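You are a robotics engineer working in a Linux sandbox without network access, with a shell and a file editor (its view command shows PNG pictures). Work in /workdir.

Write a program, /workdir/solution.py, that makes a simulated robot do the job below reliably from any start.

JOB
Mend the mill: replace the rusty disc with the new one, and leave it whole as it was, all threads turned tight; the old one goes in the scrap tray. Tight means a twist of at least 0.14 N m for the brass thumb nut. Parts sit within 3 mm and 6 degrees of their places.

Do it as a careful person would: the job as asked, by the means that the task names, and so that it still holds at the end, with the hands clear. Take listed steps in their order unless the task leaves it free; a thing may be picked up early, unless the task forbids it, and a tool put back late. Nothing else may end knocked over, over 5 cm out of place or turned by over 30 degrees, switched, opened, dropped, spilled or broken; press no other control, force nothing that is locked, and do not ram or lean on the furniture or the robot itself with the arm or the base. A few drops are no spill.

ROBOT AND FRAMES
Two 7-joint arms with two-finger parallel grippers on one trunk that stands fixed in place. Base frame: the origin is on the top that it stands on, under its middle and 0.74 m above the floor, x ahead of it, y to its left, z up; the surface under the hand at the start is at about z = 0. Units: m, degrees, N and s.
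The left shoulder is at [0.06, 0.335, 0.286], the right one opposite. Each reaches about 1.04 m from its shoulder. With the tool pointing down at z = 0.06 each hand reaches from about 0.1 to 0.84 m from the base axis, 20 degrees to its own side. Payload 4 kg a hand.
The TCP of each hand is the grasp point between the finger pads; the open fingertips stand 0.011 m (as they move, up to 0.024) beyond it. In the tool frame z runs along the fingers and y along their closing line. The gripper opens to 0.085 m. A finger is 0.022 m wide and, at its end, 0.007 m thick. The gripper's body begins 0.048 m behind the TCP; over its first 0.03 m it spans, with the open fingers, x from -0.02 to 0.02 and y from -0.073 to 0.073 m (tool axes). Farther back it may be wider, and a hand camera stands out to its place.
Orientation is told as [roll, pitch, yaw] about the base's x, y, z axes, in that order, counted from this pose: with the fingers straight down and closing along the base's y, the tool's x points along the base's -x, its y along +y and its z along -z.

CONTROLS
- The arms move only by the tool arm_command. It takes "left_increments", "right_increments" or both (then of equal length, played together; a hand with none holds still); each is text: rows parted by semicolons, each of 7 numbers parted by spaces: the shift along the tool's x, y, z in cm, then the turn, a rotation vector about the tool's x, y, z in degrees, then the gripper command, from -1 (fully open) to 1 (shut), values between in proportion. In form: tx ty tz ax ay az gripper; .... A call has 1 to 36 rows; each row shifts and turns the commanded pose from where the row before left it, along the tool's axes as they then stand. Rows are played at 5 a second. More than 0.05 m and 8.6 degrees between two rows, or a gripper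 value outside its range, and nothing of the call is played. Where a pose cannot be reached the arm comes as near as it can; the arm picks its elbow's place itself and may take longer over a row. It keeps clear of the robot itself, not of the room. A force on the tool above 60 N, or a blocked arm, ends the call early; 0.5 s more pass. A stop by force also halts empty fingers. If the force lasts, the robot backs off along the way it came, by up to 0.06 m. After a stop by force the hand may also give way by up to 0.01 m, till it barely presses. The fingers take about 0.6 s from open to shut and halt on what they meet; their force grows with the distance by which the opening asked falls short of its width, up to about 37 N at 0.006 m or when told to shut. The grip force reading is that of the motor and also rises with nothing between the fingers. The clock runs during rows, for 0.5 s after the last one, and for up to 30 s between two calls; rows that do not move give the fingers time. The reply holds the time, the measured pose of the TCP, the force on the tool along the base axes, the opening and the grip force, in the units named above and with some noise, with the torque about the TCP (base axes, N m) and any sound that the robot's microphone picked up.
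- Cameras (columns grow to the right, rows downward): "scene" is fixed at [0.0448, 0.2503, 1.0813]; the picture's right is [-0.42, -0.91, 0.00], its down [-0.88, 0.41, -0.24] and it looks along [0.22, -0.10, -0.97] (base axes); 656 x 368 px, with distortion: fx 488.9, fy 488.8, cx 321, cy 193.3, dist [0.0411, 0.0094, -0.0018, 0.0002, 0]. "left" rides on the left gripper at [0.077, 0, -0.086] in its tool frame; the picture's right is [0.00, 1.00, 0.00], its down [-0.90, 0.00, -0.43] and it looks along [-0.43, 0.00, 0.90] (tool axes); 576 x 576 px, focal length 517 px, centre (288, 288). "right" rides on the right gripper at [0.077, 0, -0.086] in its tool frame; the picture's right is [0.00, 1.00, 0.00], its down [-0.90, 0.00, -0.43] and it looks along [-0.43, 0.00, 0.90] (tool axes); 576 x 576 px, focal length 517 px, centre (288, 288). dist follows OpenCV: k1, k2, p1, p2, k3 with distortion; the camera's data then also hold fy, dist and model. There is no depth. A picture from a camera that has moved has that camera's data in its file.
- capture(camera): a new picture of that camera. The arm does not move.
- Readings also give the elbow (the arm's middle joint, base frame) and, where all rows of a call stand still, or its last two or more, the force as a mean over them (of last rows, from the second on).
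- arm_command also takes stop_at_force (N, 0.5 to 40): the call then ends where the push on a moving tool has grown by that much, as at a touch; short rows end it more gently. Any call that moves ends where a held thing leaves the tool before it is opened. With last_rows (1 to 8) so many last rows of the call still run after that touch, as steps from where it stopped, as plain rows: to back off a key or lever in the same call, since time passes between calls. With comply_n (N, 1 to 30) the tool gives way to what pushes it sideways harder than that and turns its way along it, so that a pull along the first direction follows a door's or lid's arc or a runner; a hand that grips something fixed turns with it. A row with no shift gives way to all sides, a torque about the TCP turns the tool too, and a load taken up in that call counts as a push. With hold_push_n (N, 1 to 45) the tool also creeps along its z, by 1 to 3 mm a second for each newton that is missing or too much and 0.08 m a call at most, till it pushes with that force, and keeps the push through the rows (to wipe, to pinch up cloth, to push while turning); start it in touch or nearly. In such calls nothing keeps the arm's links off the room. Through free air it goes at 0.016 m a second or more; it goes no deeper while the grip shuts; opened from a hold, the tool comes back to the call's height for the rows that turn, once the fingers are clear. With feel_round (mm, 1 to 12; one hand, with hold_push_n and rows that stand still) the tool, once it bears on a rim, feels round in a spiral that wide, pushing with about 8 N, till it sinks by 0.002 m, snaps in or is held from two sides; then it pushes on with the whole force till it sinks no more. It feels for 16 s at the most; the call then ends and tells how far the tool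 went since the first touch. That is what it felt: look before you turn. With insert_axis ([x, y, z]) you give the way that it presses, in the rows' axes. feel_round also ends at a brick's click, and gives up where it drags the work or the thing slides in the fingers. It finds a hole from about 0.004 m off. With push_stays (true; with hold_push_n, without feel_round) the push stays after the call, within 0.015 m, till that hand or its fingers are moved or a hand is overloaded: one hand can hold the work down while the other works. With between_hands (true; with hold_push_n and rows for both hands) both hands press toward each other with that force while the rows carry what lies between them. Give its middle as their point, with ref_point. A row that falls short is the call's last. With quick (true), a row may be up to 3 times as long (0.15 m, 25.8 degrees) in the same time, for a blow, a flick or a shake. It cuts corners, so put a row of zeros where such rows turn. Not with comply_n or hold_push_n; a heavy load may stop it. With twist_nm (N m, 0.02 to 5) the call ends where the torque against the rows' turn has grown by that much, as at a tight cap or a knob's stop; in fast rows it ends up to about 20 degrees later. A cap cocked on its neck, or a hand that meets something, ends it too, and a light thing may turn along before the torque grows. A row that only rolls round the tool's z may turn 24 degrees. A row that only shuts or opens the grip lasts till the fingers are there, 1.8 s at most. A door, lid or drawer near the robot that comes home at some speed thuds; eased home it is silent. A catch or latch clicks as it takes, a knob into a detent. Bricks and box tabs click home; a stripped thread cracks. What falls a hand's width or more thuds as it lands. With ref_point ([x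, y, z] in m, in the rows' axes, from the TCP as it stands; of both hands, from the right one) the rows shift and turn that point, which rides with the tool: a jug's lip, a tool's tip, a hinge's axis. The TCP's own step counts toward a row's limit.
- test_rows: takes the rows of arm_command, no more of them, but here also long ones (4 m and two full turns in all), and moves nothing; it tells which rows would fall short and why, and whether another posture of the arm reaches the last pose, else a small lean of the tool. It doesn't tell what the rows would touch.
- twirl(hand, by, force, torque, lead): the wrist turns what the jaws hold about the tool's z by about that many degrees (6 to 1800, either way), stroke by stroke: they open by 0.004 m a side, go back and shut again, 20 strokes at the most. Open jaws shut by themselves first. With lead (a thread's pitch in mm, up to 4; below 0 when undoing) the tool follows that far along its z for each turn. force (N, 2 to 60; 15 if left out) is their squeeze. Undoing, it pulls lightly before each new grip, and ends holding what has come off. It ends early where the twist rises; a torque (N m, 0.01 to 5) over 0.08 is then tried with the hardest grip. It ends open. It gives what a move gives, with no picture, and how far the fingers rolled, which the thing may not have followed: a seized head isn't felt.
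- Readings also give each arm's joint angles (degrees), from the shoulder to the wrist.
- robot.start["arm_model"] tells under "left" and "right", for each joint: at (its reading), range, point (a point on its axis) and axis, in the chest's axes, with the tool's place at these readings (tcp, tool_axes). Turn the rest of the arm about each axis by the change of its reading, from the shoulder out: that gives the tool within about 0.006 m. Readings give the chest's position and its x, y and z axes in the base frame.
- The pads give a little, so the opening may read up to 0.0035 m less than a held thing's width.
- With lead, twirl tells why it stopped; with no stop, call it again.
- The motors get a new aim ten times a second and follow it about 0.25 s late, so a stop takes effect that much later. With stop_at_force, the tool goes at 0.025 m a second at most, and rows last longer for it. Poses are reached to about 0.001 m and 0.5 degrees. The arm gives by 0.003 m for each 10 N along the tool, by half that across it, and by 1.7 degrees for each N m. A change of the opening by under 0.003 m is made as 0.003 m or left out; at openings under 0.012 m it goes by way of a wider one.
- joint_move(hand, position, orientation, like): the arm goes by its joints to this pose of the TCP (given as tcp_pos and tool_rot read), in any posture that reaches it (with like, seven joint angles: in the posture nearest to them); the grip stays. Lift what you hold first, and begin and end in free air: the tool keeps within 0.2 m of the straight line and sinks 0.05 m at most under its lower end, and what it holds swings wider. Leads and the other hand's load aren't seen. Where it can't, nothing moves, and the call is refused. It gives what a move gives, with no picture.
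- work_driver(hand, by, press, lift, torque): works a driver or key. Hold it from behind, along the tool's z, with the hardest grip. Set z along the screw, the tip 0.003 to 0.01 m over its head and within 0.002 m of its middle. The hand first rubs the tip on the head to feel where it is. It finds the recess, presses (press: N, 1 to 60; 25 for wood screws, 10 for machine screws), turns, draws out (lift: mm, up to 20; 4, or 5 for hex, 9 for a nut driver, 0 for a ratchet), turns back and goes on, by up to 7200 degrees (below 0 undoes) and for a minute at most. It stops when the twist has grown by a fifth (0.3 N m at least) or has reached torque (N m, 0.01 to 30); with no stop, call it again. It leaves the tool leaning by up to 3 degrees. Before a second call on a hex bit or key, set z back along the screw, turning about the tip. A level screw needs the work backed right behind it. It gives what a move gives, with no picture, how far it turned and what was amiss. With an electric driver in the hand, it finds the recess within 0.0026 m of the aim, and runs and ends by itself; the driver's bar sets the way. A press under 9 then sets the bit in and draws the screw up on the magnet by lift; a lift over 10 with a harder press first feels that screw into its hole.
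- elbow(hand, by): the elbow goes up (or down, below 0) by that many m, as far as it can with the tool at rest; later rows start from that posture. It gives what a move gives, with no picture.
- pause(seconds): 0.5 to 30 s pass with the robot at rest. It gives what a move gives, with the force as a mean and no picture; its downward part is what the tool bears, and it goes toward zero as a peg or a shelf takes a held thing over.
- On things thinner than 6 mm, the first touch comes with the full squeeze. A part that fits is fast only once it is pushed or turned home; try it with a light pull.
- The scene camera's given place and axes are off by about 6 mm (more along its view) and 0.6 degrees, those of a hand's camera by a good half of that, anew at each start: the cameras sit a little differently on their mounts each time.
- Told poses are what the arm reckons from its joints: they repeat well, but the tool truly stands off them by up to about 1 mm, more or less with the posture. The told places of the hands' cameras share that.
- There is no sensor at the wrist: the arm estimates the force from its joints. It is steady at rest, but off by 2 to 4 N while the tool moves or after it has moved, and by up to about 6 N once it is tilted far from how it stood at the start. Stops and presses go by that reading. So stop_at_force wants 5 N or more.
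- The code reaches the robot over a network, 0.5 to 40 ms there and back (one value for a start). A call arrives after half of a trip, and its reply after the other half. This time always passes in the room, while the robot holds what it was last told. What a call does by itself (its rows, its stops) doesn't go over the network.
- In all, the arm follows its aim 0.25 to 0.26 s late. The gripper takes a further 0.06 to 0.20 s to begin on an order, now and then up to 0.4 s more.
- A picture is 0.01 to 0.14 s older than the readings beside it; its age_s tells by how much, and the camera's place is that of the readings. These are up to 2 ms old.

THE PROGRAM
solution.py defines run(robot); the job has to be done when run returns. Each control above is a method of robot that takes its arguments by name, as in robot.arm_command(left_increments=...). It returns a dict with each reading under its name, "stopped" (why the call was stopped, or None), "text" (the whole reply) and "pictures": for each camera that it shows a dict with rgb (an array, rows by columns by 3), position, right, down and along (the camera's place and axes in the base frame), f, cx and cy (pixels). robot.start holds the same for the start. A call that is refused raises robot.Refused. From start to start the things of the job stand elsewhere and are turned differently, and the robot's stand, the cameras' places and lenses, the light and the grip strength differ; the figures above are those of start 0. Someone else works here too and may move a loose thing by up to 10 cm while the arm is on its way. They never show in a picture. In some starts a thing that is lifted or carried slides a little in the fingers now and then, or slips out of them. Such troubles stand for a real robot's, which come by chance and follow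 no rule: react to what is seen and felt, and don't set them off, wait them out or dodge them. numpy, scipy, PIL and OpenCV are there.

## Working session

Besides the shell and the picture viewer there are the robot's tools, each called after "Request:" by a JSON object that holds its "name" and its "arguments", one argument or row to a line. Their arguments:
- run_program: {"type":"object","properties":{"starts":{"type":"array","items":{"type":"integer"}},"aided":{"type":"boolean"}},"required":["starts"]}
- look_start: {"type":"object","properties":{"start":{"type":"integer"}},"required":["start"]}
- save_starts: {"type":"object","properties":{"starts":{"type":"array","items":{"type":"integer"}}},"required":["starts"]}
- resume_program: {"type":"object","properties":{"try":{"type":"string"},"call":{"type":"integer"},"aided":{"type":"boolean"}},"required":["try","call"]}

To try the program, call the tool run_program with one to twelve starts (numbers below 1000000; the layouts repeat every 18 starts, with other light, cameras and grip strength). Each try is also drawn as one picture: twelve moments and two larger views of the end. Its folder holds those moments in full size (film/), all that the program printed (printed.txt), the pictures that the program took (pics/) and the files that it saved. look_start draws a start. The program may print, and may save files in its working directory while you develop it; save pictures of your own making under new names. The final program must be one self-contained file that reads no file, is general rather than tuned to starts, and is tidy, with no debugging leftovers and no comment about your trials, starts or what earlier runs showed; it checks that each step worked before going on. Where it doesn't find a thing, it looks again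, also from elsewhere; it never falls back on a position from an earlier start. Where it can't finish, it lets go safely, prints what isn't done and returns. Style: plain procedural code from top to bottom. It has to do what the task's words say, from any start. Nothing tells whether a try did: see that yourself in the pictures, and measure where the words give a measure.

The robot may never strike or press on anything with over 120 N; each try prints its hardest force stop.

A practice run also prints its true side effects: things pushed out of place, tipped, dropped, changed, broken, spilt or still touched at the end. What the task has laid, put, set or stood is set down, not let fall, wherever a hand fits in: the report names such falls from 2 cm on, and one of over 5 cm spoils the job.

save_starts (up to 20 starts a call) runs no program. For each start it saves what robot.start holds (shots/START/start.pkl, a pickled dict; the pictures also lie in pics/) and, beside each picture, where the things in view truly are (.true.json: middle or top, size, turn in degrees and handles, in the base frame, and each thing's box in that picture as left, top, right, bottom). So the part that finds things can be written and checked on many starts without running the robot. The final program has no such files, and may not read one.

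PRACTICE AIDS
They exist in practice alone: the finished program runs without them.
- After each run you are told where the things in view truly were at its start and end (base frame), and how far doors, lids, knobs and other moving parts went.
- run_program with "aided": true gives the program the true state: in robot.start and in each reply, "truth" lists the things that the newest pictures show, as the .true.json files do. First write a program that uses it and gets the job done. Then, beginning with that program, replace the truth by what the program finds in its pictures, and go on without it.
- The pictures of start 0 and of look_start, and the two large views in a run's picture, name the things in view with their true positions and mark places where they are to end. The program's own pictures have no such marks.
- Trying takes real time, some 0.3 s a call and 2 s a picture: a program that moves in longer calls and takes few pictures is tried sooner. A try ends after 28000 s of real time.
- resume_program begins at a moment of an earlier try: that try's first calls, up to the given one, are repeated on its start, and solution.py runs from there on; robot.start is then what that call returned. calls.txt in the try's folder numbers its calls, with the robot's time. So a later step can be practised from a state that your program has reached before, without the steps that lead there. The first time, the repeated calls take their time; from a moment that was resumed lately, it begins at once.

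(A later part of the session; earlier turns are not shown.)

```bash
cd /workdir; cat w/s2.py
```

```text
# ---------------------------------------------------------------- arms

DOWN = pose_of(turn=(0, 180, 0))
SIDE = {'left': 1, 'right': -1}
OPEN, WIDE = 0.042, 0.085
UPPER_ARM, FOREARM, WRIST_TO_TCP = 0.42, 0.314, 0.31

# The round pieces by which a part is gripped: their width, how far the fingertips reach past
# the grip point, and the grip points on their axes, the best one first.
KNOB = (0.0623, 0, 0.0715)
DISC_HOLD = (0.0176, 0.0137, [(0, 0, 0.04), (0, 0, 0.024)])
HOLDS = {'nut': (0.030, 0.006, [(0, 0, 0.0113)]), 'old disc': DISC_HOLD, 'new disc': DISC_HOLD,
         'crank': (0.0254, 0.0107, [(0, 0, 0.042), (0, 0, 0.026), KNOB])}


def opening_of(hand):
    return STATE['reply'][f'{hand}_grip_width']


def tool_pose(hand):
    turn = Rotation.from_euler('xyz', STATE['reply'][f'{hand}_tool_rot'], degrees=True)
    return pose_of(STATE['reply'][f'{hand}_tcp_pos'], turn.as_rotvec(degrees=True)) @ DOWN


def load_of(hand):
    """The name of the part in this hand, if there is one."""
    return STATE['load']['name'] if STATE['load'].get('hand') == hand else None


def wrist_of(hand, tools):
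    """From the shoulder to the wrist."""
    return tools[..., :3, 3] - WRIST_TO_TCP * tools[..., :3, 2] - STATE['shoulder'][hand]


def posture(hand, tools):
    """The angles that put the tool at these poses with the elbow straight up.

    They are the arm's swing, the bends of shoulder and elbow, and the wrist's twist, bend and roll.
    """
    def corner(a, b, opposite):
        return np.degrees(np.arccos(np.clip((a ** 2 + b ** 2 - opposite ** 2) / (2 * a * b), -1, 1)))

    wrist = wrist_of(hand, tools)
    span, swing = np.linalg.norm(wrist, axis=-1), heading(wrist)
    shoulder = np.degrees(np.arccos(wrist[..., 2] / span)) - corner(UPPER_ARM, span, FOREARM)
    elbow = 180 - corner(UPPER_ARM, FOREARM, span)
    forearm = pose_of(turn=swing[..., None] * UP) @ pose_of(turn=(shoulder + elbow)[..., None] * LEFT)
    rest = np.swapaxes(forearm, -1, -2) @ tools
    return np.array([swing, shoulder, elbow, heading(rest[..., :3, 2]), tilt_of(rest), heading(rest[..., 2, :3])])


def route(hand, start, goal):
    """25 poses that the tool passes when the joints turn evenly from the start to the goal."""
    swing, shoulder, elbow, twist, bend, roll = np.linspace(posture(hand, start), posture(hand, goal), 25).T
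    tools = pose_of(STATE['shoulder'][hand])
    for angle, axis, length in ((swing, UP, 0), (shoulder, LEFT, UPPER_ARM), (elbow, LEFT, FOREARM),
                                (twist, UP, 0), (bend, LEFT, WRIST_TO_TCP), (180 - roll, UP, 0)):
        tools = tools @ pose_of(turn=np.outer(angle, axis)) @ pose_of(length * UP)
    return tools


def pointing_down(hand, position, roll):
    """The upright tool at a position, with the wrist rolled that far from the middle of its range."""
    yaw = heading(position - STATE['shoulder'][hand]) - 180 + roll
    return pose_of(position, yaw * UP) @ DOWN


def way(hand, goals, pace):
    """Poses on straight lines from the hand's aim through the goals, one for each row."""
    poses = [STATE['aim'][hand]]
    for goal in goals:
        shift = (goal - poses[-1])[:3, 3]
        turn = Rotation.from_matrix(goal[:3, :3] @ poses[-1][:3, :3].T).as_rotvec(degrees=True)
        count = int(max(np.linalg.norm(shift) / pace, np.linalg.norm(turn) / 8.4)) + 1
        shares = np.arange(1, count + 1)[:, None] / count
        poses += list(nudged(poses[-1], shares * shift, shares * turn))
    return poses[1:]


def rows_for(hand, poses):
    """The rows that lead through the poses, and the aim that they end at."""
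    aim, rows = STATE['aim'][hand], []
    for pose in poses:
        step = np.linalg.inv(aim) @ pose
        shift = np.round(100 * step[:3, 3], 2)
        turn = np.round(Rotation.from_matrix(step[:3, :3]).as_rotvec(degrees=True), 1)
        aim = aim @ pose_of(shift / 100, turn)
        rows.append(' '.join(f'{v:.3f}' for v in (*shift, *turn, 1 - 2 * STATE['jaws'][hand] / WIDE)))
    return rows, aim


def in_reach(hand, goals):
    """Asks the robot whether the hand can go down to each of the goals in turn."""
    poses = [STATE['aim'][hand]]
    for goal in goals:
        poses += [*route(hand, poses[-1], raised(goal, 0.18))[6::6], goal, raised(goal, 0.18)]
    try:
        reply = STATE['robot'].test_rows(**{f'{hand}_increments': ';'.join(rows_for(hand, poses[1:])[0])})
    except STATE['robot'].Refused:
        return False
    return 'every row is in reach' in reply['text']


def follow(hand, reply, aim):
    """Takes in the reply to a move and tells whether nothing stopped the hand. Notices a lost load."""
    STATE['reply'] = reply
    STATE['aim'][hand] = tool_pose(hand) if reply['stopped'] else aim
    name = load_of(hand)
    if name:
        STATE['at'][name] = tool_pose(hand) @ STATE['load']['held']
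        if opening_of(hand) < HOLDS[name][0] - 0.005 or 'left the tool' in (reply['stopped'] or ''):
            STATE['load'] = {}
            raise Trouble(f'the {name} slipped out of the fingers')
    return not reply['stopped']


def play(hand, poses, **guard):
    """Moves through the poses and tells whether nothing stopped the hand."""
    for first in range(0, len(poses), 36):
        rows, aim = rows_for(hand, poses[first:first + 36])
        if not follow(hand, STATE['robot'].arm_command(**{f'{hand}_increments': ';'.join(rows)}, **guard), aim):
            return False
    return True


def set_jaws(hand, opening):
    if opening != STATE['jaws'][hand]:
        STATE['jaws'][hand] = opening
        play(hand, [STATE['aim'][hand]])


def move(hand, goal, pace=0.03, **guard):
    """Moves straight to the goal and comes to rest there; tells whether nothing stopped the hand."""
    return play(hand, [*way(hand, [goal], pace), goal], **guard)


def check_arrival(hand, goal, unhindered):
    """How far the tool is off the goal, provided that it got there at all."""
    miss = (tool_pose(hand) - goal)[:3, 3]
    askew = Rotation.from_matrix(tool_pose(hand)[:3, :3].T @ goal[:3, :3]).magnitude()
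    if not unhindered or np.linalg.norm(miss) > 0.012 or np.degrees(askew) > 6:
        STATE['aim'][hand] = tool_pose(hand)
        STATE['missed'][hand].append(goal)
        raise Trouble(f'the {hand} hand was held up on its way')
    return miss


def arrive(hand, goal, pace=0.03, within=0.003, **guard):
    """Moves straight to the goal and makes sure that the tool is there."""
    miss = check_arrival(hand, goal, move(hand, goal, pace, **guard))
    for _ in range(3):
        if np.linalg.norm(miss) > within:
            STATE['aim'][hand] = nudged(STATE['aim'][hand], 0.7 * miss)
            miss = check_arrival(hand, goal, move(hand, goal))


def swing_to(hand, goal):
    """Goes to the goal by the joints, which keeps the elbow up and so clear of walls and the other arm."""
    side = SIDE[hand]
    joints = np.insert(posture(hand, goal), 2, 0) * [-side, 1, side, 1, side, 1, -side]
    turn = Rotation.from_matrix((goal @ DOWN)[:3, :3]).as_euler('xyz', degrees=True)
    try:
        reply = STATE['robot'].joint_move(hand=hand, position=goal[:3, 3].tolist(), orientation=turn.tolist(),
                                          like=joints.tolist())
    except STATE['robot'].Refused:
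        arrive(hand, goal)
    else:
        check_arrival(hand, goal, follow(hand, reply, goal))


def creep(hand, goal, within=0.003):
    """Goes to the goal slowly enough to stop at a touch."""
    arrive(hand, goal, 0.005, within, stop_at_force=10)


def raised(pose, level):
    return nudged(pose, UP * max(0.0, level - pose[2, 3]))


def backed_off(tools, distance):
    return tools @ pose_of([0, 0, -distance])


def bare_table():
    """Which cells of the table's grid have been seen bare."""
    return cv2.medianBlur(np.uint8(STATE['bare']), 5)


def obstacles(without=None):
    """Points on all known things, and in mounds that stand for whatever else is not bare table."""
    skins = {name: outward(pose, SHAPES[name]['skin']) for name, pose in STATE['at'].items()}
    cells, unknown = TABLE_GRID[..., :2], np.float32(1 - bare_table())
    for skin in skins.values():
        unknown *= cKDTree(skin[:, :2]).query(cells, distance_upper_bound=0.04)[0] > 0.04
    # Like the leaflet on its stand, a mound rises away from the mill and is steep on its other sides.
    inwards = STATE['at'].get('mill', np.eye(4))[:2, 3] - cells
    inwards /= np.linalg.norm(inwards, axis=-1, keepdims=True) + 1e-9
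    depth = sum(0.01 * sample(unknown, 100 * (cells - cells[0, 0]) + step * inwards) for step in range(15))
    heights = cv2.dilate(1.85 * depth * unknown, np.ones((3, 3), np.uint8))[..., None]
    mounds = np.vstack([(TABLE_GRID + share * heights * UP)[::step, ::step].reshape(-1, 3)
                        for share, step in ((1, 2), (0.7, 3), (0.4, 3))])
    return np.vstack([mounds[mounds[:, 2] > 0.03], *(skin for name, skin in skins.items() if name != without)])


def safe_level(hand, poses):
    """The height of the TCP at which the hand and its load pass over everything along these poses."""
    def cells(points):
        return tuple(np.moveaxis(np.int32(100 * points[..., :2] + 150).clip(0, 299), -1, 0))

    name = load_of(hand)
    body = box_corners(hand_boxes(opening_of(hand))).reshape(-1, 3) + [0, 0, 0.018]
    if name:
        body = np.vstack([body, outward(STATE['load']['held'], SHAPES[name]['skin'])])
    swept, points, skyline = outward(poses, body), obstacles(without=name), np.full((300, 300), 0.05)
    np.maximum.at(skyline, cells(points), points[:, 2])
    skyline = cv2.dilate(skyline, cv2.getStructuringElement(cv2.MORPH_ELLIPSE, (11, 11)))
    return (skyline[cells(swept)] - swept[..., 2] + poses[:, 2:3, 3]).max() + 0.012


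def climb(hand, level):
    """Takes the hand straight up to a height, giving up as much of its lean as the wrist needs."""
    top = raised(STATE['aim'][hand], level)
    axis = towards(heading(top[:3, 2]) + 90)
    tops = nudged(top, turn=np.outer(np.linspace(0, 180 - tilt_of(top), 10), axis))
    creep(hand, tops[(strain(hand, tops) < NO_GO).argmax()])


def cross_over(hand, goal):
    """Takes the hand to, or over, the goal, passing above everything on the way."""
    poses = route(hand, STATE['aim'][hand], goal)
    level = safe_level(hand, poses)
    if STATE['aim'][hand][2, 3] < level - 0.002:
        climb(hand, level)
    poses[-1] = raised(goal, level)
    poses[:, 2, 3] = np.linspace(STATE['aim'][hand][2, 3], poses[-1, 2, 3], len(poses))
    # In short legs the joints keep the tool near that level.
    lean, length = np.linalg.norm((poses[-1] - poses[0])[:3, 2:], axis=0)
    for leg in np.array_split(poses, int(max(length / 0.25, lean / 0.5)) + 1):
        swing_to(hand, leg[-1])


def other(hand):
    return 'left' if hand == 'right' else 'right'


def parking(hand, work):
    """A place to park a hand clear of the work places, and how much room that leaves.

    It lies no farther out than the shoulder or the things on the table: beyond may be a wall.
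    """
    shoulder, side = STATE['shoulder'][hand], SIDE[hand]
    limit = max([side * shoulder[1], *(side * STATE['at'][name][1, 3] + 0.1 for name in STATE['sure'])])
    spots = np.array([shoulder * [1, 1, 0] + 0.3 * towards(side * angle) + 0.38 * UP for angle in range(0, 76, 15)])
    spots = spots[side * spots[:, 1] <= limit]
    room = np.minimum(cKDTree(np.reshape(work, (-1, 3))[:, :2]).query(spots[:, :2])[0], 0.28)
    return spots[room.argmax()], room.max()


def park(hand, work):
    spot = parking(hand, work)[0]
    if np.linalg.norm(spot - STATE['aim'][hand][:3, 3]) > 0.02:
        cross_over(hand, pointing_down(hand, spot, 0))


def make_room(hand, work):
    """Gets the other hand out of this one's way."""
    if STATE['working'] != hand or apart(STATE['aim'][other(hand)], pose_of(work)) < 0.26:
        park(other(hand), work)
    STATE['working'] = hand


def hindrance(hand, work):
    """What speaks against working there with this hand: a change of hands, and the other one in the way."""
    return 0.5 * (hand != STATE['working']) + excess(0.26, parking(other(hand), work)[1], 0.03)


# ---------------------------------------------------------------- choosing how to grip

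NO_GO = 1000.0


def excess(value, limit, unit):
    return (np.maximum(value - limit, 0) / unit) ** 2


def strain(hand, tools):
    """How awkward each tool pose is for the arm; NO_GO and more where it is out of reach."""
    _, shoulder, _, twist, bend, roll = posture(hand, tools)
    span, lean = np.linalg.norm(wrist_of(hand, tools), axis=-1), 180 - tilt_of(tools)
    tips = outward(tools, np.array([[0, 0, 0], [0.105, 0, -0.1], [0, 0, -0.2]]))
    posts = np.min([np.linalg.norm((tips - post)[..., :2], axis=-1).min(-1)
                    for post in (np.zeros(3), *STATE['shoulder'].values())], axis=0)
    # The forearm must not reach across the front of the other shoulder.
    across = np.linalg.norm(wrist_of(other(hand), tools)[..., :2], axis=-1)
    beyond = ((span < 0.248) | (span > 0.728) | (abs(twist) > 100) | (bend > 115) | (abs(roll) > 165)
              | (lean > 66) | (posts < 0.09) | (across < 0.27))
    like_missed = sum(np.linalg.norm((tools - goal) * [1, 1, 1, 3], axis=(-2, -1)) < 0.45
                      for goal in STATE['missed'][hand])
    return (excess(0.3, span, 0.045) + excess(span, 0.66, 0.04) + excess(-5, shoulder, 3.5)
            + excess(abs(twist), 45, 25) + excess(12, bend, 4) + excess(bend, 95, 12)
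            + excess(abs(roll), 110, 30) + abs(roll) / 400 + excess(0.17, posts, 0.03) + excess(lean, 0, 30)
            + excess(0.35, across, 0.04) + 3 * like_missed + NO_GO * beyond)


def crowding(tools, points=()):
    """How near the open hand comes to the table and the points on its way in; NO_GO where it touches."""
    boxes, up = hand_boxes(OPEN), tools[..., 2, :3]
    boxes[-2:] += np.array([[-0.005], [0.005]])
    gaps = tools[..., 2, 3] + (up @ boxes.mean(1).T - abs(up) @ np.ptp(boxes, axis=1).T / 2).min(-1)
    if len(points):
        along = outward(tools, np.outer([-0.03, -0.17, -0.31], UP)).reshape(-1, 3)
        points = points[cKDTree(along).query(points, distance_upper_bound=0.15)[0] < 0.15]
    for first in range(0, len(tools) if len(points) else 0, 200):
        some = slice(first, first + 200)
        x, y, z = np.moveaxis(inward(tools[some], points).astype(np.float32), -1, 0)
        for low, high in boxes.astype(np.float32):
            gap = np.max([low[0] - x, x - high[0], low[1] - y, y - high[1], z - high[2]], axis=0)
            gaps[some] = np.minimum(gaps[some], gap.min(1))
    return excess(0.005, gaps, 0.0015) + NO_GO * (gaps < 0.001)


def grips_of(name):
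    """Tool poses in a part's frame that hold it by a round piece, and how unsure each one is."""
    _, bite, points = HOLDS[name]
    spins = np.arange(-180, 180, 15) if name == 'crank' else [0]
    asides = [0, -0.004, 0.004] + [-0.008, 0.008] * (name == 'nut')
    grid = np.meshgrid(range(len(points)), spins, np.arange(-180, 180, 7.5), asides, [0, 0.003])
    rank, spin, lean, aside, short = (a.ravel() for a in grid)
    shift = np.column_stack([aside, 0 * aside, bite - short - fingertip(OPEN)])
    grips = (pose_of(np.array(points)[rank], np.outer(spin, UP)) @ pose_of(turn=np.outer(lean, LEFT))
             @ DOWN @ pose_of(shift))
    # Leaning one way, the hand's camera sees the part and its base only from the side.
    sidelong = np.clip((-lean - 15) / 6, 0, 8)
    return grips, (16 * rank + abs(spin) / 60 + np.minimum(abs(lean) / 12, 2.5) + sidelong
                   + (aside / 0.004) ** 4 + short / 0.002)


def grip_point(name, held):
    """The grip point at which a part is held; held is the part's pose in the tool frame."""
    return min(HOLDS[name][2], key=lambda point: np.linalg.norm((held @ pose_of(point))[:3, 3] - 0.012 * UP))


def twins(name, pose):
    """The poses in which a part looks the same as in this one."""
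    return pose @ pose_of(turn=np.outer([0] if name == 'crank' else np.arange(0, 360, 15), UP))


def places(name, base):
    """The poses in which a part can be set down on a base or on the table, and how unwelcome each is."""
    if base != 'table':
        yaws = [STATE['crank yaw']] if (name, base) == ('crank', 'mill') else np.arange(0, 360, 15)
        return STATE['at'][base] @ pose_of(SEATS[name][base] * UP, np.outer(yaws, UP)), np.zeros(len(yaws))
    skin, spots, points = SHAPES[name]['skin'], TABLE_GRID[::4, ::4].reshape(-1, 3), obstacles(without=name)
    room = np.minimum(0.01 * cv2.distanceTransform(bare_table(), cv2.DIST_L2, 5)[::4, ::4].ravel(),
                      cKDTree(points[:, :2]).query(spots[:, :2])[0]) - np.linalg.norm(skin[:, :2], axis=1).max()
    dislike = (np.linalg.norm((spots - STATE['at'][name][:3, 3])[:, :2], axis=1) / 0.15
               + excess(0.09, room, 0.02) + NO_GO * (room < 0.025))
    spot, yaw = (a.ravel() for a in np.meshgrid(np.argsort(dislike)[:50], np.arange(0, 360, 30)))
    flat, options = pose_of(spots[spot], np.outer(yaw, UP)), []
    # A part that has landed upside down is righted in stages, with a new grip after each.
    tilts = [0, 30, 45, 60] + {'nut': [90, 105, 180], 'crank': [135]}.get(name, [])
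    spin = 180 - heading(STATE['at'][name][2, :3]) if name == 'crank' else 0
    for tilt in {*tilts, *np.negative(tilts)}:
        turn = pose_of(turn=tilt * LEFT) @ pose_of(turn=spin * UP)
        lean = np.sign(tilt) * 40 * (abs(tilt) > 60)
        regrips = nudged(flat, 0.04 * UP) @ pose_of(turn=lean * LEFT) @ DOWN
        costs = dislike[spot] + abs(tilt) / 2 + np.min(
            [strain(hand, tools) for hand in SIDE for tools in (regrips, regrips @ pose_of(turn=180 * UP))], axis=0)
        if lean:
            costs += crowding(nudged(regrips, 0.02 * UP), points)
        best = np.argsort(costs)[:130]
        options.append((nudged(flat[best] @ turn, -outward(turn, skin)[:, 2].min() * UP), costs[best]))
    return [np.concatenate(column) for column in zip(*options)]


def easiest(hand, poses, dislike, grips, points):
    """For each grip the pose of the part that suits the hand best, and what that costs."""
    tools = poses[None] @ grips[:, None]
    costs = strain(hand, tools) + dislike + NO_GO * (strain(hand, backed_off(tools, 0.08)) >= NO_GO)
    # Only the best poses, and a thinning choice of the others, are checked against the points.
    ranks = np.arange(min(len(poses), 60))
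    ranks += ranks ** 4 * (len(poses) - len(ranks)) // 60 ** 4
    order = np.argsort(costs + crowding(tools), axis=1)[:, ranks]
    rows = np.arange(len(grips))[:, None]
    tools, costs = tools[rows, order], costs[rows, order]
    if (costs < NO_GO).any():
        costs[costs < NO_GO] += crowding(tools[costs < NO_GO], points)
    return poses[order[rows[:, 0], costs.argmin(1)]], costs.min(1)


def refuge(name, base):
    """Where a part can be put down to be gripped anew on its way to the base."""
    if name == 'crank':
        return 'rest' if base == 'mill' else 'mill'
    return 'table'


def plan_move(name, base):
    """Chooses a hand and a grip that get the part to the base, or else to a stop on the way there."""
    stops = {'table': 40.0, refuge(name, base): 20.0, base: 0.0}
    plans = []
    for hand in SIDE:
        grips, doubts = grips_of(name)
        starts, costs = easiest(hand, twins(name, STATE['at'][name]), 0.0, grips, obstacles())
        able = np.flatnonzero(costs < NO_GO)
        starts, grips, costs = starts[able], grips[able], (costs + doubts)[able]
        by_knob = np.array([grip_point(name, held) == KNOB for held in np.linalg.inv(grips)])
        for stop, detour in stops.items() if len(able) else ():
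            ends, more = easiest(hand, *places(name, stop), grips, obstacles(without=name))
            total = costs + more + detour + NO_GO * by_knob * (stop != 'table')
            plans += [(total[i] + hindrance(hand, [starts[i, :3, 3], ends[i, :3, 3]]),
                       hand, stop, starts[i], ends[i], grips[i]) for i in np.argsort(total)[:12]]
    for total, hand, stop, start, end, grip in sorted(plans, key=lambda plan: plan[0]):
        if total < NO_GO:
            make_room(hand, start[:3, 3])
            if in_reach(hand, [start @ grip, end @ grip]):
                STATE['at'][name] = start
                return hand, grip, stop
    raise Trouble(f'the fingers cannot get at the {name}')
```

```bash
cd /workdir; sed -n 1,330p w/s3.py
```

```text
# ---------------------------------------------------------------- finding things

# How high a part's origin lies when it sits on a base. The nut's is where its thread begins.
SEATS = {'nut': {'mill': 0.114}, 'crank': {'mill': 0.055, 'rest': 0.015},
         'old disc': {'mill': 0.05, 'tray': 0.004}, 'new disc': {'mill': 0.05}}
NUT_TIGHT = 0.107
BOWL = [(0, 0.05, 0.08, 0.065), (0, 0.08, 0.105, 0.088)]
FOUND = 0.55


def look(camera):
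    """A new view. A part in that hand is measured anew and then masked like the fingers."""
    view = make_view(camera, STATE['robot'].capture(camera=camera)['pictures'][camera])
    name = load_of(camera)
    if name:
        measure_load(view, name)
        blank_out(view, outward(STATE['at'][name], SHAPES[name]['skin']))
    pixels = project(view, TABLE_GRID)
    tint = sample(cv2.blur(view['tint'], (5, 5)), pixels)
    STATE['bare'] |= (abs(tint) < 0.1).all(-1) & (sample(view['free'], pixels) > 0.9)
    return view


def measure_load(view, name):
    """Finds how the part lies in the fingers; it can slide and pivot only in the plane of the pads."""
    tool, held = tool_pose(view['camera']), STATE['load']['held']
    views = [dict(view, told=np.linalg.inv(tool) @ view['told'], maps={})]
    slack = np.array([0.002, 0.0003, 0.002, 0.3, 1.5 if name == 'nut' else 4, 3 if name == 'crank' else 0.3])
    pose, quality = refine(views, name, held, slack)
    if quality < 0.85:
        jitter = RANDOM.normal(size=(6000, 6)) * slack * [2, 1, 2.5, 1, 2, 2]
        pivot = pose_of(grip_point(name, held))
        trials = nudged(held @ pivot, jitter[:, :3], jitter[:, 3:]) @ np.linalg.inv(pivot)
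        other, better = grow(views, name, trials, slack)
        if better > quality + 0.03:
            pose, quality = other, better
    if quality > 0.4:
        STATE['load']['held'] = pose
    STATE['at'][name] = tool @ STATE['load']['held']


def seat_of(name):
    """What a thing sits on properly, if anything."""
    pose = STATE['at'][name]
    for base, height in SEATS.get(name, {}).items():
        below = height - NUT_TIGHT if name == 'nut' else 0
        if (base in STATE['at'] and apart(pose, STATE['at'][base]) < (0.025 if base == 'tray' else 0.005)
                and -0.003 - below < pose[2, 3] - height < 0.003 and tilt_of(pose) < 7):
            return base
    return 'table' if abs(pose[2, 3]) < 0.003 and tilt_of(pose) < 5 else None


def slack_on(name, seat):
    """How far a thing can be off its expected pose on that seat (m, degrees)."""
    yaw = 5 if name in ('crank', 'rest', 'tray') else 0
    if seat in ('table', 'tray'):
        return [0.005, 0.005, 0.001 if name == 'mill' else 0, 0, 0, yaw]
    if seat and name == 'crank':
        return [0.002, 0.002, 0.001, 2, 2, yaw]
    if seat:
        return [0.0003, 0.0003, 0.003 if name == 'nut' else 0.0003, 0, 0, 0]
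    return [0.003, 0.003, 0.003, 4, 4, 4]


def remember(name, pose):
    """Notes a thing's pose; what sits on it goes along. Heights count from the foot of the mill."""
    if name == 'mill':
        pose = nudged(pose, -pose[2, 3] * UP)
    for part in [p for p in SEATS if p in STATE['at'] and seat_of(p) == name]:
        STATE['at'][part] = pose @ np.linalg.inv(STATE['at'][name]) @ STATE['at'][part]
    STATE['at'][name] = pose


def track(view, name, least=0.45):
    """Measures a thing where it is expected and tells whether it is there."""
    expected, slack = STATE['at'][name], np.array(slack_on(name, seat_of(name)))
    pose, quality = refine([view], name, expected, slack)
    if quality < 0.7:
        jitter = RANDOM.normal(size=(600, 6)) * slack
        trials = nudged(expected, jitter[:, :3], jitter[:, 3:])
        if name == 'crank':
            trials = np.vstack([trials, expected @ pose_of(turn=np.outer(np.arange(0, 360, 3), UP))])
        other, better = search([view], name, trials, slack)
        if better > quality + 0.08:
            pose, quality = other, better
    there = quality > 0.7 or (quality > least and colour_match(view, name, pose[None])[0] > 0.3)
    if there:
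        remember(name, pose)
    return there


def in_sight(view, name):
    """Whether enough of a thing would show in a view, past the fingers, their load and the bowl."""
    pose, mill = STATE['at'][name], STATE['at']['mill']
    points, _, _, shown, _ = outline(view, name, pose[None])
    behind = hidden(inward(mill, points), inward(mill, camera_pose(view)[None, :3, 3]), BOWL)
    return shown.sum() >= 30 and (apart(pose, mill) < 0.085 or behind.mean() < 0.3)


def expect(view, name, least=0.45):
    if not track(view, name, least) and in_sight(view, name):
        STATE['sure'].discard(name)
        raise Trouble(f'the {name} is not where it was')


def grid_round(middle, reach, step, heights=(0.0,)):
    line = np.arange(-reach, reach, step)
    return np.stack(np.meshgrid(middle[0] + line, middle[1] + line, heights), -1).reshape(-1, 3)


def fallen_poses(views, name, middle, reach):
    """Trial poses, turned any way, that put a part where the views show its colour."""
    colour, anchors = next(iter(SHAPES[name]['colours'].items()))
    step = max(SHAPES[name]['grain'], reach / 70)
    points = grid_round(middle, reach, step, np.arange(0.003, 0.15, step)).reshape(-1, 1, 3)
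    shows, sees = np.zeros((2, len(points)))
    for view in views:
        for some in np.array_split(np.arange(len(points)), len(points) // 30000 + 1):
            pixels = project(view, points[some])
            shows[some] += sample(coarse_maps(view, name, 1)[1][colour], pixels)[:, 0]
            sees[some] += sample(view['free'], pixels)[:, 0]
    odds = (shows > np.maximum(0.6 * sees, 0.5 * len(views))) * shows ** 6
    if not odds.any():
        return np.zeros((0, 4, 4))
    count = 150000
    turns = Rotation.from_quat(RANDOM.normal(size=(count, 4))).as_rotvec(degrees=True)
    # Most parts end up nearly upright or upside down.
    turns[::3, :2] *= 0.2
    poses = pose_of(RANDOM.choice(points[:, 0], count, p=odds / odds.sum()), turns)
    poses[::2] = poses[::2] @ DOWN
    poses = poses @ pose_of(-RANDOM.choice(anchors, count))
    lowest = (poses[:, 2, :3] @ SHAPES[name]['skin'][::7].T).min(1) + poses[:, 2, 3]
    in_mill = np.linalg.norm(poses[:, :2, 3] - STATE['at']['mill'][:2, 3], axis=1) < 0.15
    return poses[(lowest > -0.006) & ((lowest < 0.02) | in_mill)]


def pierces_bowl(name, pose):
    points = inward(STATE['at']['mill'], outward(pose, SHAPES[name]['skin']))
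    heights = points[np.linalg.norm(points[:, :2], axis=1) < 0.045, 2]
    return (heights < 0.03).any() and (heights > 0.048).any()


def search_in_view(views, name, poses, slack):
    """Like search, but a fit counts for less where the views miss most of the thing."""
    pose, quality = search(views, name, poses, slack)
    if quality:
        seen = np.mean([sample(view['free'], outline(view, name, pose[None])[1]) for view in views])
        quality *= min(2 * seen, 1)
    return pose, quality


def find(views, name, middle, reach):
    """The best fit of a thing near a place: on one of its seats, standing on the table or fallen."""
    spots = grid_round(middle, reach, SHAPES[name]['grain'])
    turned = slack_on(name, 'table')[5] > 0
    trials = {'table': pose_of(spots, np.outer(RANDOM.uniform(0, 360 * turned, len(spots)), UP))}
    for base, height in SEATS.get(name, {}).items():
        if base in STATE['at'] and base != 'tray':
            yaw, sink = (a.ravel() for a in np.meshgrid(np.arange(0, 360 * turned + 1, 3),
                                                        [0, 0.003, 0.007] if name == 'nut' else [0]))
            trials[base] = STATE['at'][base] @ pose_of(np.outer(height - sink, UP), np.outer(yaw, UP))
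    fits = []
    for seat, poses in trials.items():
        pose, quality = search_in_view(views, name, poses, slack_on(name, seat))
        # Down in the bowl, which mirrors the rust, little more than half of the old disc's outline shows.
        fits.append((pose, quality / (0.6 if (name, seat) == ('old disc', 'mill') else 1)))
    if name in STATE['handled'] and best_of(fits)[1] < 0.75:
        poses = fallen_poses(views, name, middle, reach)
        lie = tilt_of(poses) // 45
        for kind in np.unique(lie):
            pose, quality = search_in_view(views, name, poses[lie == kind], [0.005] * 3 + [12] * 3)
            if quality and not pierces_bowl(name, pose):
                fits.append((pose, quality - 0.06))
    return best_of(fits)


def viewpoint(hand, spot, distance, roll):
    """A pose from which the hand's camera looks down on a spot, leaning only if that is hard to reach."""
    down = pointing_down(hand, spot * [1, 1, 0], roll)
    axis = towards(heading(spot - STATE['shoulder'][hand]) - 90)
    tools = backed_off(nudged(down, turn=np.outer(np.arange(-30, 50, 5), axis)), distance)
    highest = [raised(tool, 0.24) for tool in tools]
    return tools[(strain(hand, tools) + strain(hand, np.array(highest))).argmin()]


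def nearest_hand(spot):
    costs = {hand: np.linalg.norm((spot - STATE['shoulder'][hand])[:2]) + hindrance(hand, spot)
             + strain(hand, viewpoint(hand, spot, 0.22, 0)) for hand in SIDE}
    return STATE['load'].get('hand') or min(costs, key=costs.get)


def look_round(hand, spot, distance):
    """Three views of a spot from different sides."""
    make_room(hand, spot)
    if not load_of(hand):
        set_jaws(hand, WIDE)
    views = []
    for roll in np.copysign(110, posture(hand, STATE['aim'][hand])[-1]) * np.array([1, 0, -1]):
        cross_over(hand, viewpoint(hand, spot, distance, roll))
        views.append(look(hand))
    return views


def overviews():
    """Ever more views of the whole table: the fixed camera's, then those of each hand."""
    yield [look('scene')]
    for x, y in ((0.34, 0.3), (0.34, -0.12), (0.55, -0.1)):
        spot = np.array([x, y, 0])
        yield look_round(nearest_hand(spot), spot, 0.36)


def on_table(pose):
    """Whether there is bare table round this place, as there is round anything real."""
    distance = np.linalg.norm(TABLE_GRID - pose[:3, 3] * [1, 1, 0], axis=-1)
    around = STATE['bare'][(distance > 0.1) & (distance < 0.16)]
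    return around.sum() > 200


def glimpses(views, name, least):
    """The poses at which a thing seems to show in one of the views, the likeliest first."""
    fits = sorted((find([view], name, (0.5, 0.05), 0.6) for view in views), key=lambda fit: -fit[1])
    return [pose for pose, quality in fits if quality > least and on_table(pose)]


def examine_mill(hand, spot):
    """Measures the mill's axis by its rim and its yaw by its handle; the first time also the camera."""
    views = look_round(hand, spot, 0.34)
    if hand not in STATE['calibrated']:
        views += look_round(hand, spot, 0.21)
        if not calibrate(views, pose_of(grid_round(spot, 0.12, 0.006, np.arange(-0.012, 0.013, 0.004)))):
            return None, 0.0
        STATE['calibrated'].add(hand)
    pose, quality = find(views, 'mill', spot, 0.15)
    if quality < FOUND:
        return None, 0.0
    trials, slack = nudged(pose, turn=np.outer(np.arange(0, 360, 2), UP)), [0, 0, 0, 0, 0, 5]
    pose, handle = best_of(search([view], 'handle', trials, slack) for view in views)
    return (refine(views, 'handle', pose, slack)[0], quality) if handle > 0.4 else (None, 0.0)


def ready(hand):
    """Sees to it that a hand's camera has been calibrated."""
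    if hand not in STATE['calibrated']:
        pose, quality = examine_mill(hand, STATE['at']['mill'][:3, 3])
        if not quality:
            raise Trouble(f'the {hand} hand cannot make out the mill')
        remember('mill', pose)


def examine(name, pose):
    """Looks for a thing from close by round a pose, and once more from right over where it seems to be."""
    for _ in range(3):
        spot = pose[:3, 3]
        hand = nearest_hand(spot)
        if name == 'mill':
            pose, quality = examine_mill(hand, spot)
        else:
            ready(hand)
            pose, quality = find(look_round(hand, spot, 0.16 + min(spot[2], 0.07)), name, spot, 0.15)
        if quality < 0.2 or apart(pose, pose_of(spot)) < 0.04:
            break
    return pose, quality


def leads(name):
    """Ever more poses at which a thing may be: the last one known, then those at which it seems to show."""
    yield STATE['at'][name]
    for views in overviews():
        yield from glimpses(views, name, 0.35)


def locate(name):
    """Makes sure where a thing is."""
    if name in {'table', *STATE['sure']}:
        return
    for lead in leads(name):
        pose, quality = examine(name, lead)
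        if quality > {'crank': 0.35, 'new disc': 0.55}.get(name, 0.4):
            remember(name, pose)
            STATE['sure'].add(name)
            return
    raise Stuck(f'the {name} was not found')


def find_crank():
    """Measures which way the crank points on the mill. The nut and the old disc are on its axis."""
    locate('mill')
    mill = STATE['at']['mill']
    trials = mill @ pose_of(SEATS['crank']['mill'] * UP, np.outer(np.arange(0, 360, 2), UP))
    views = look_round(nearest_hand(mill[:3, 3]), mill[:3, 3], 0.21)
    crank, quality = search(views, 'crank', trials, slack_on('crank', 'mill'))
    if quality < 0.4:
        raise Trouble('the crank was not found on the mill')
    STATE['crank yaw'] = wrapped(heading(crank[:3, 0]) - heading(mill[:3, 0]))
    STATE['at'].update({'crank': crank, 'nut': nudged(mill, NUT_TIGHT * UP),
                        'old disc': nudged(mill, SEATS['old disc']['mill'] * UP)})
    STATE['sure'].update(['nut', 'crank', 'old disc'])


def survey():
    """Finds everything that the job needs before anything is touched."""
    wanted = ['mill', 'new disc', 'tray', 'rest']
    for views in overviews():
        for name in [name for name in wanted if name not in STATE['at']]:
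            for pose in glimpses(views, name, FOUND)[:1]:
                remember(name, pose)
        missing = [name for name in wanted if name not in STATE['at']]
        if not missing:
            return find_crank()
    raise Trouble(f'the {missing[0]} was not found')


# ---------------------------------------------------------------- handling parts

PITCH = 0.00125
HALF_STROKE = 122
TCP_OVER_NUT = 0.029
TWIST = 0.16


def reach_for(hand, name, grip):
    """Brings the open fingers round a part, looking at it on the way and once they are there."""
    ready(hand)
    make_room(hand, STATE['at'][name][:3, 3])
    cross_over(hand, backed_off(STATE['at'][name] @ grip, 0.08))
    set_jaws(hand, OPEN)
    creep(hand, backed_off(STATE['at'][name] @ grip, 0.08))
    view, seat = look(hand), seat_of(name)
```

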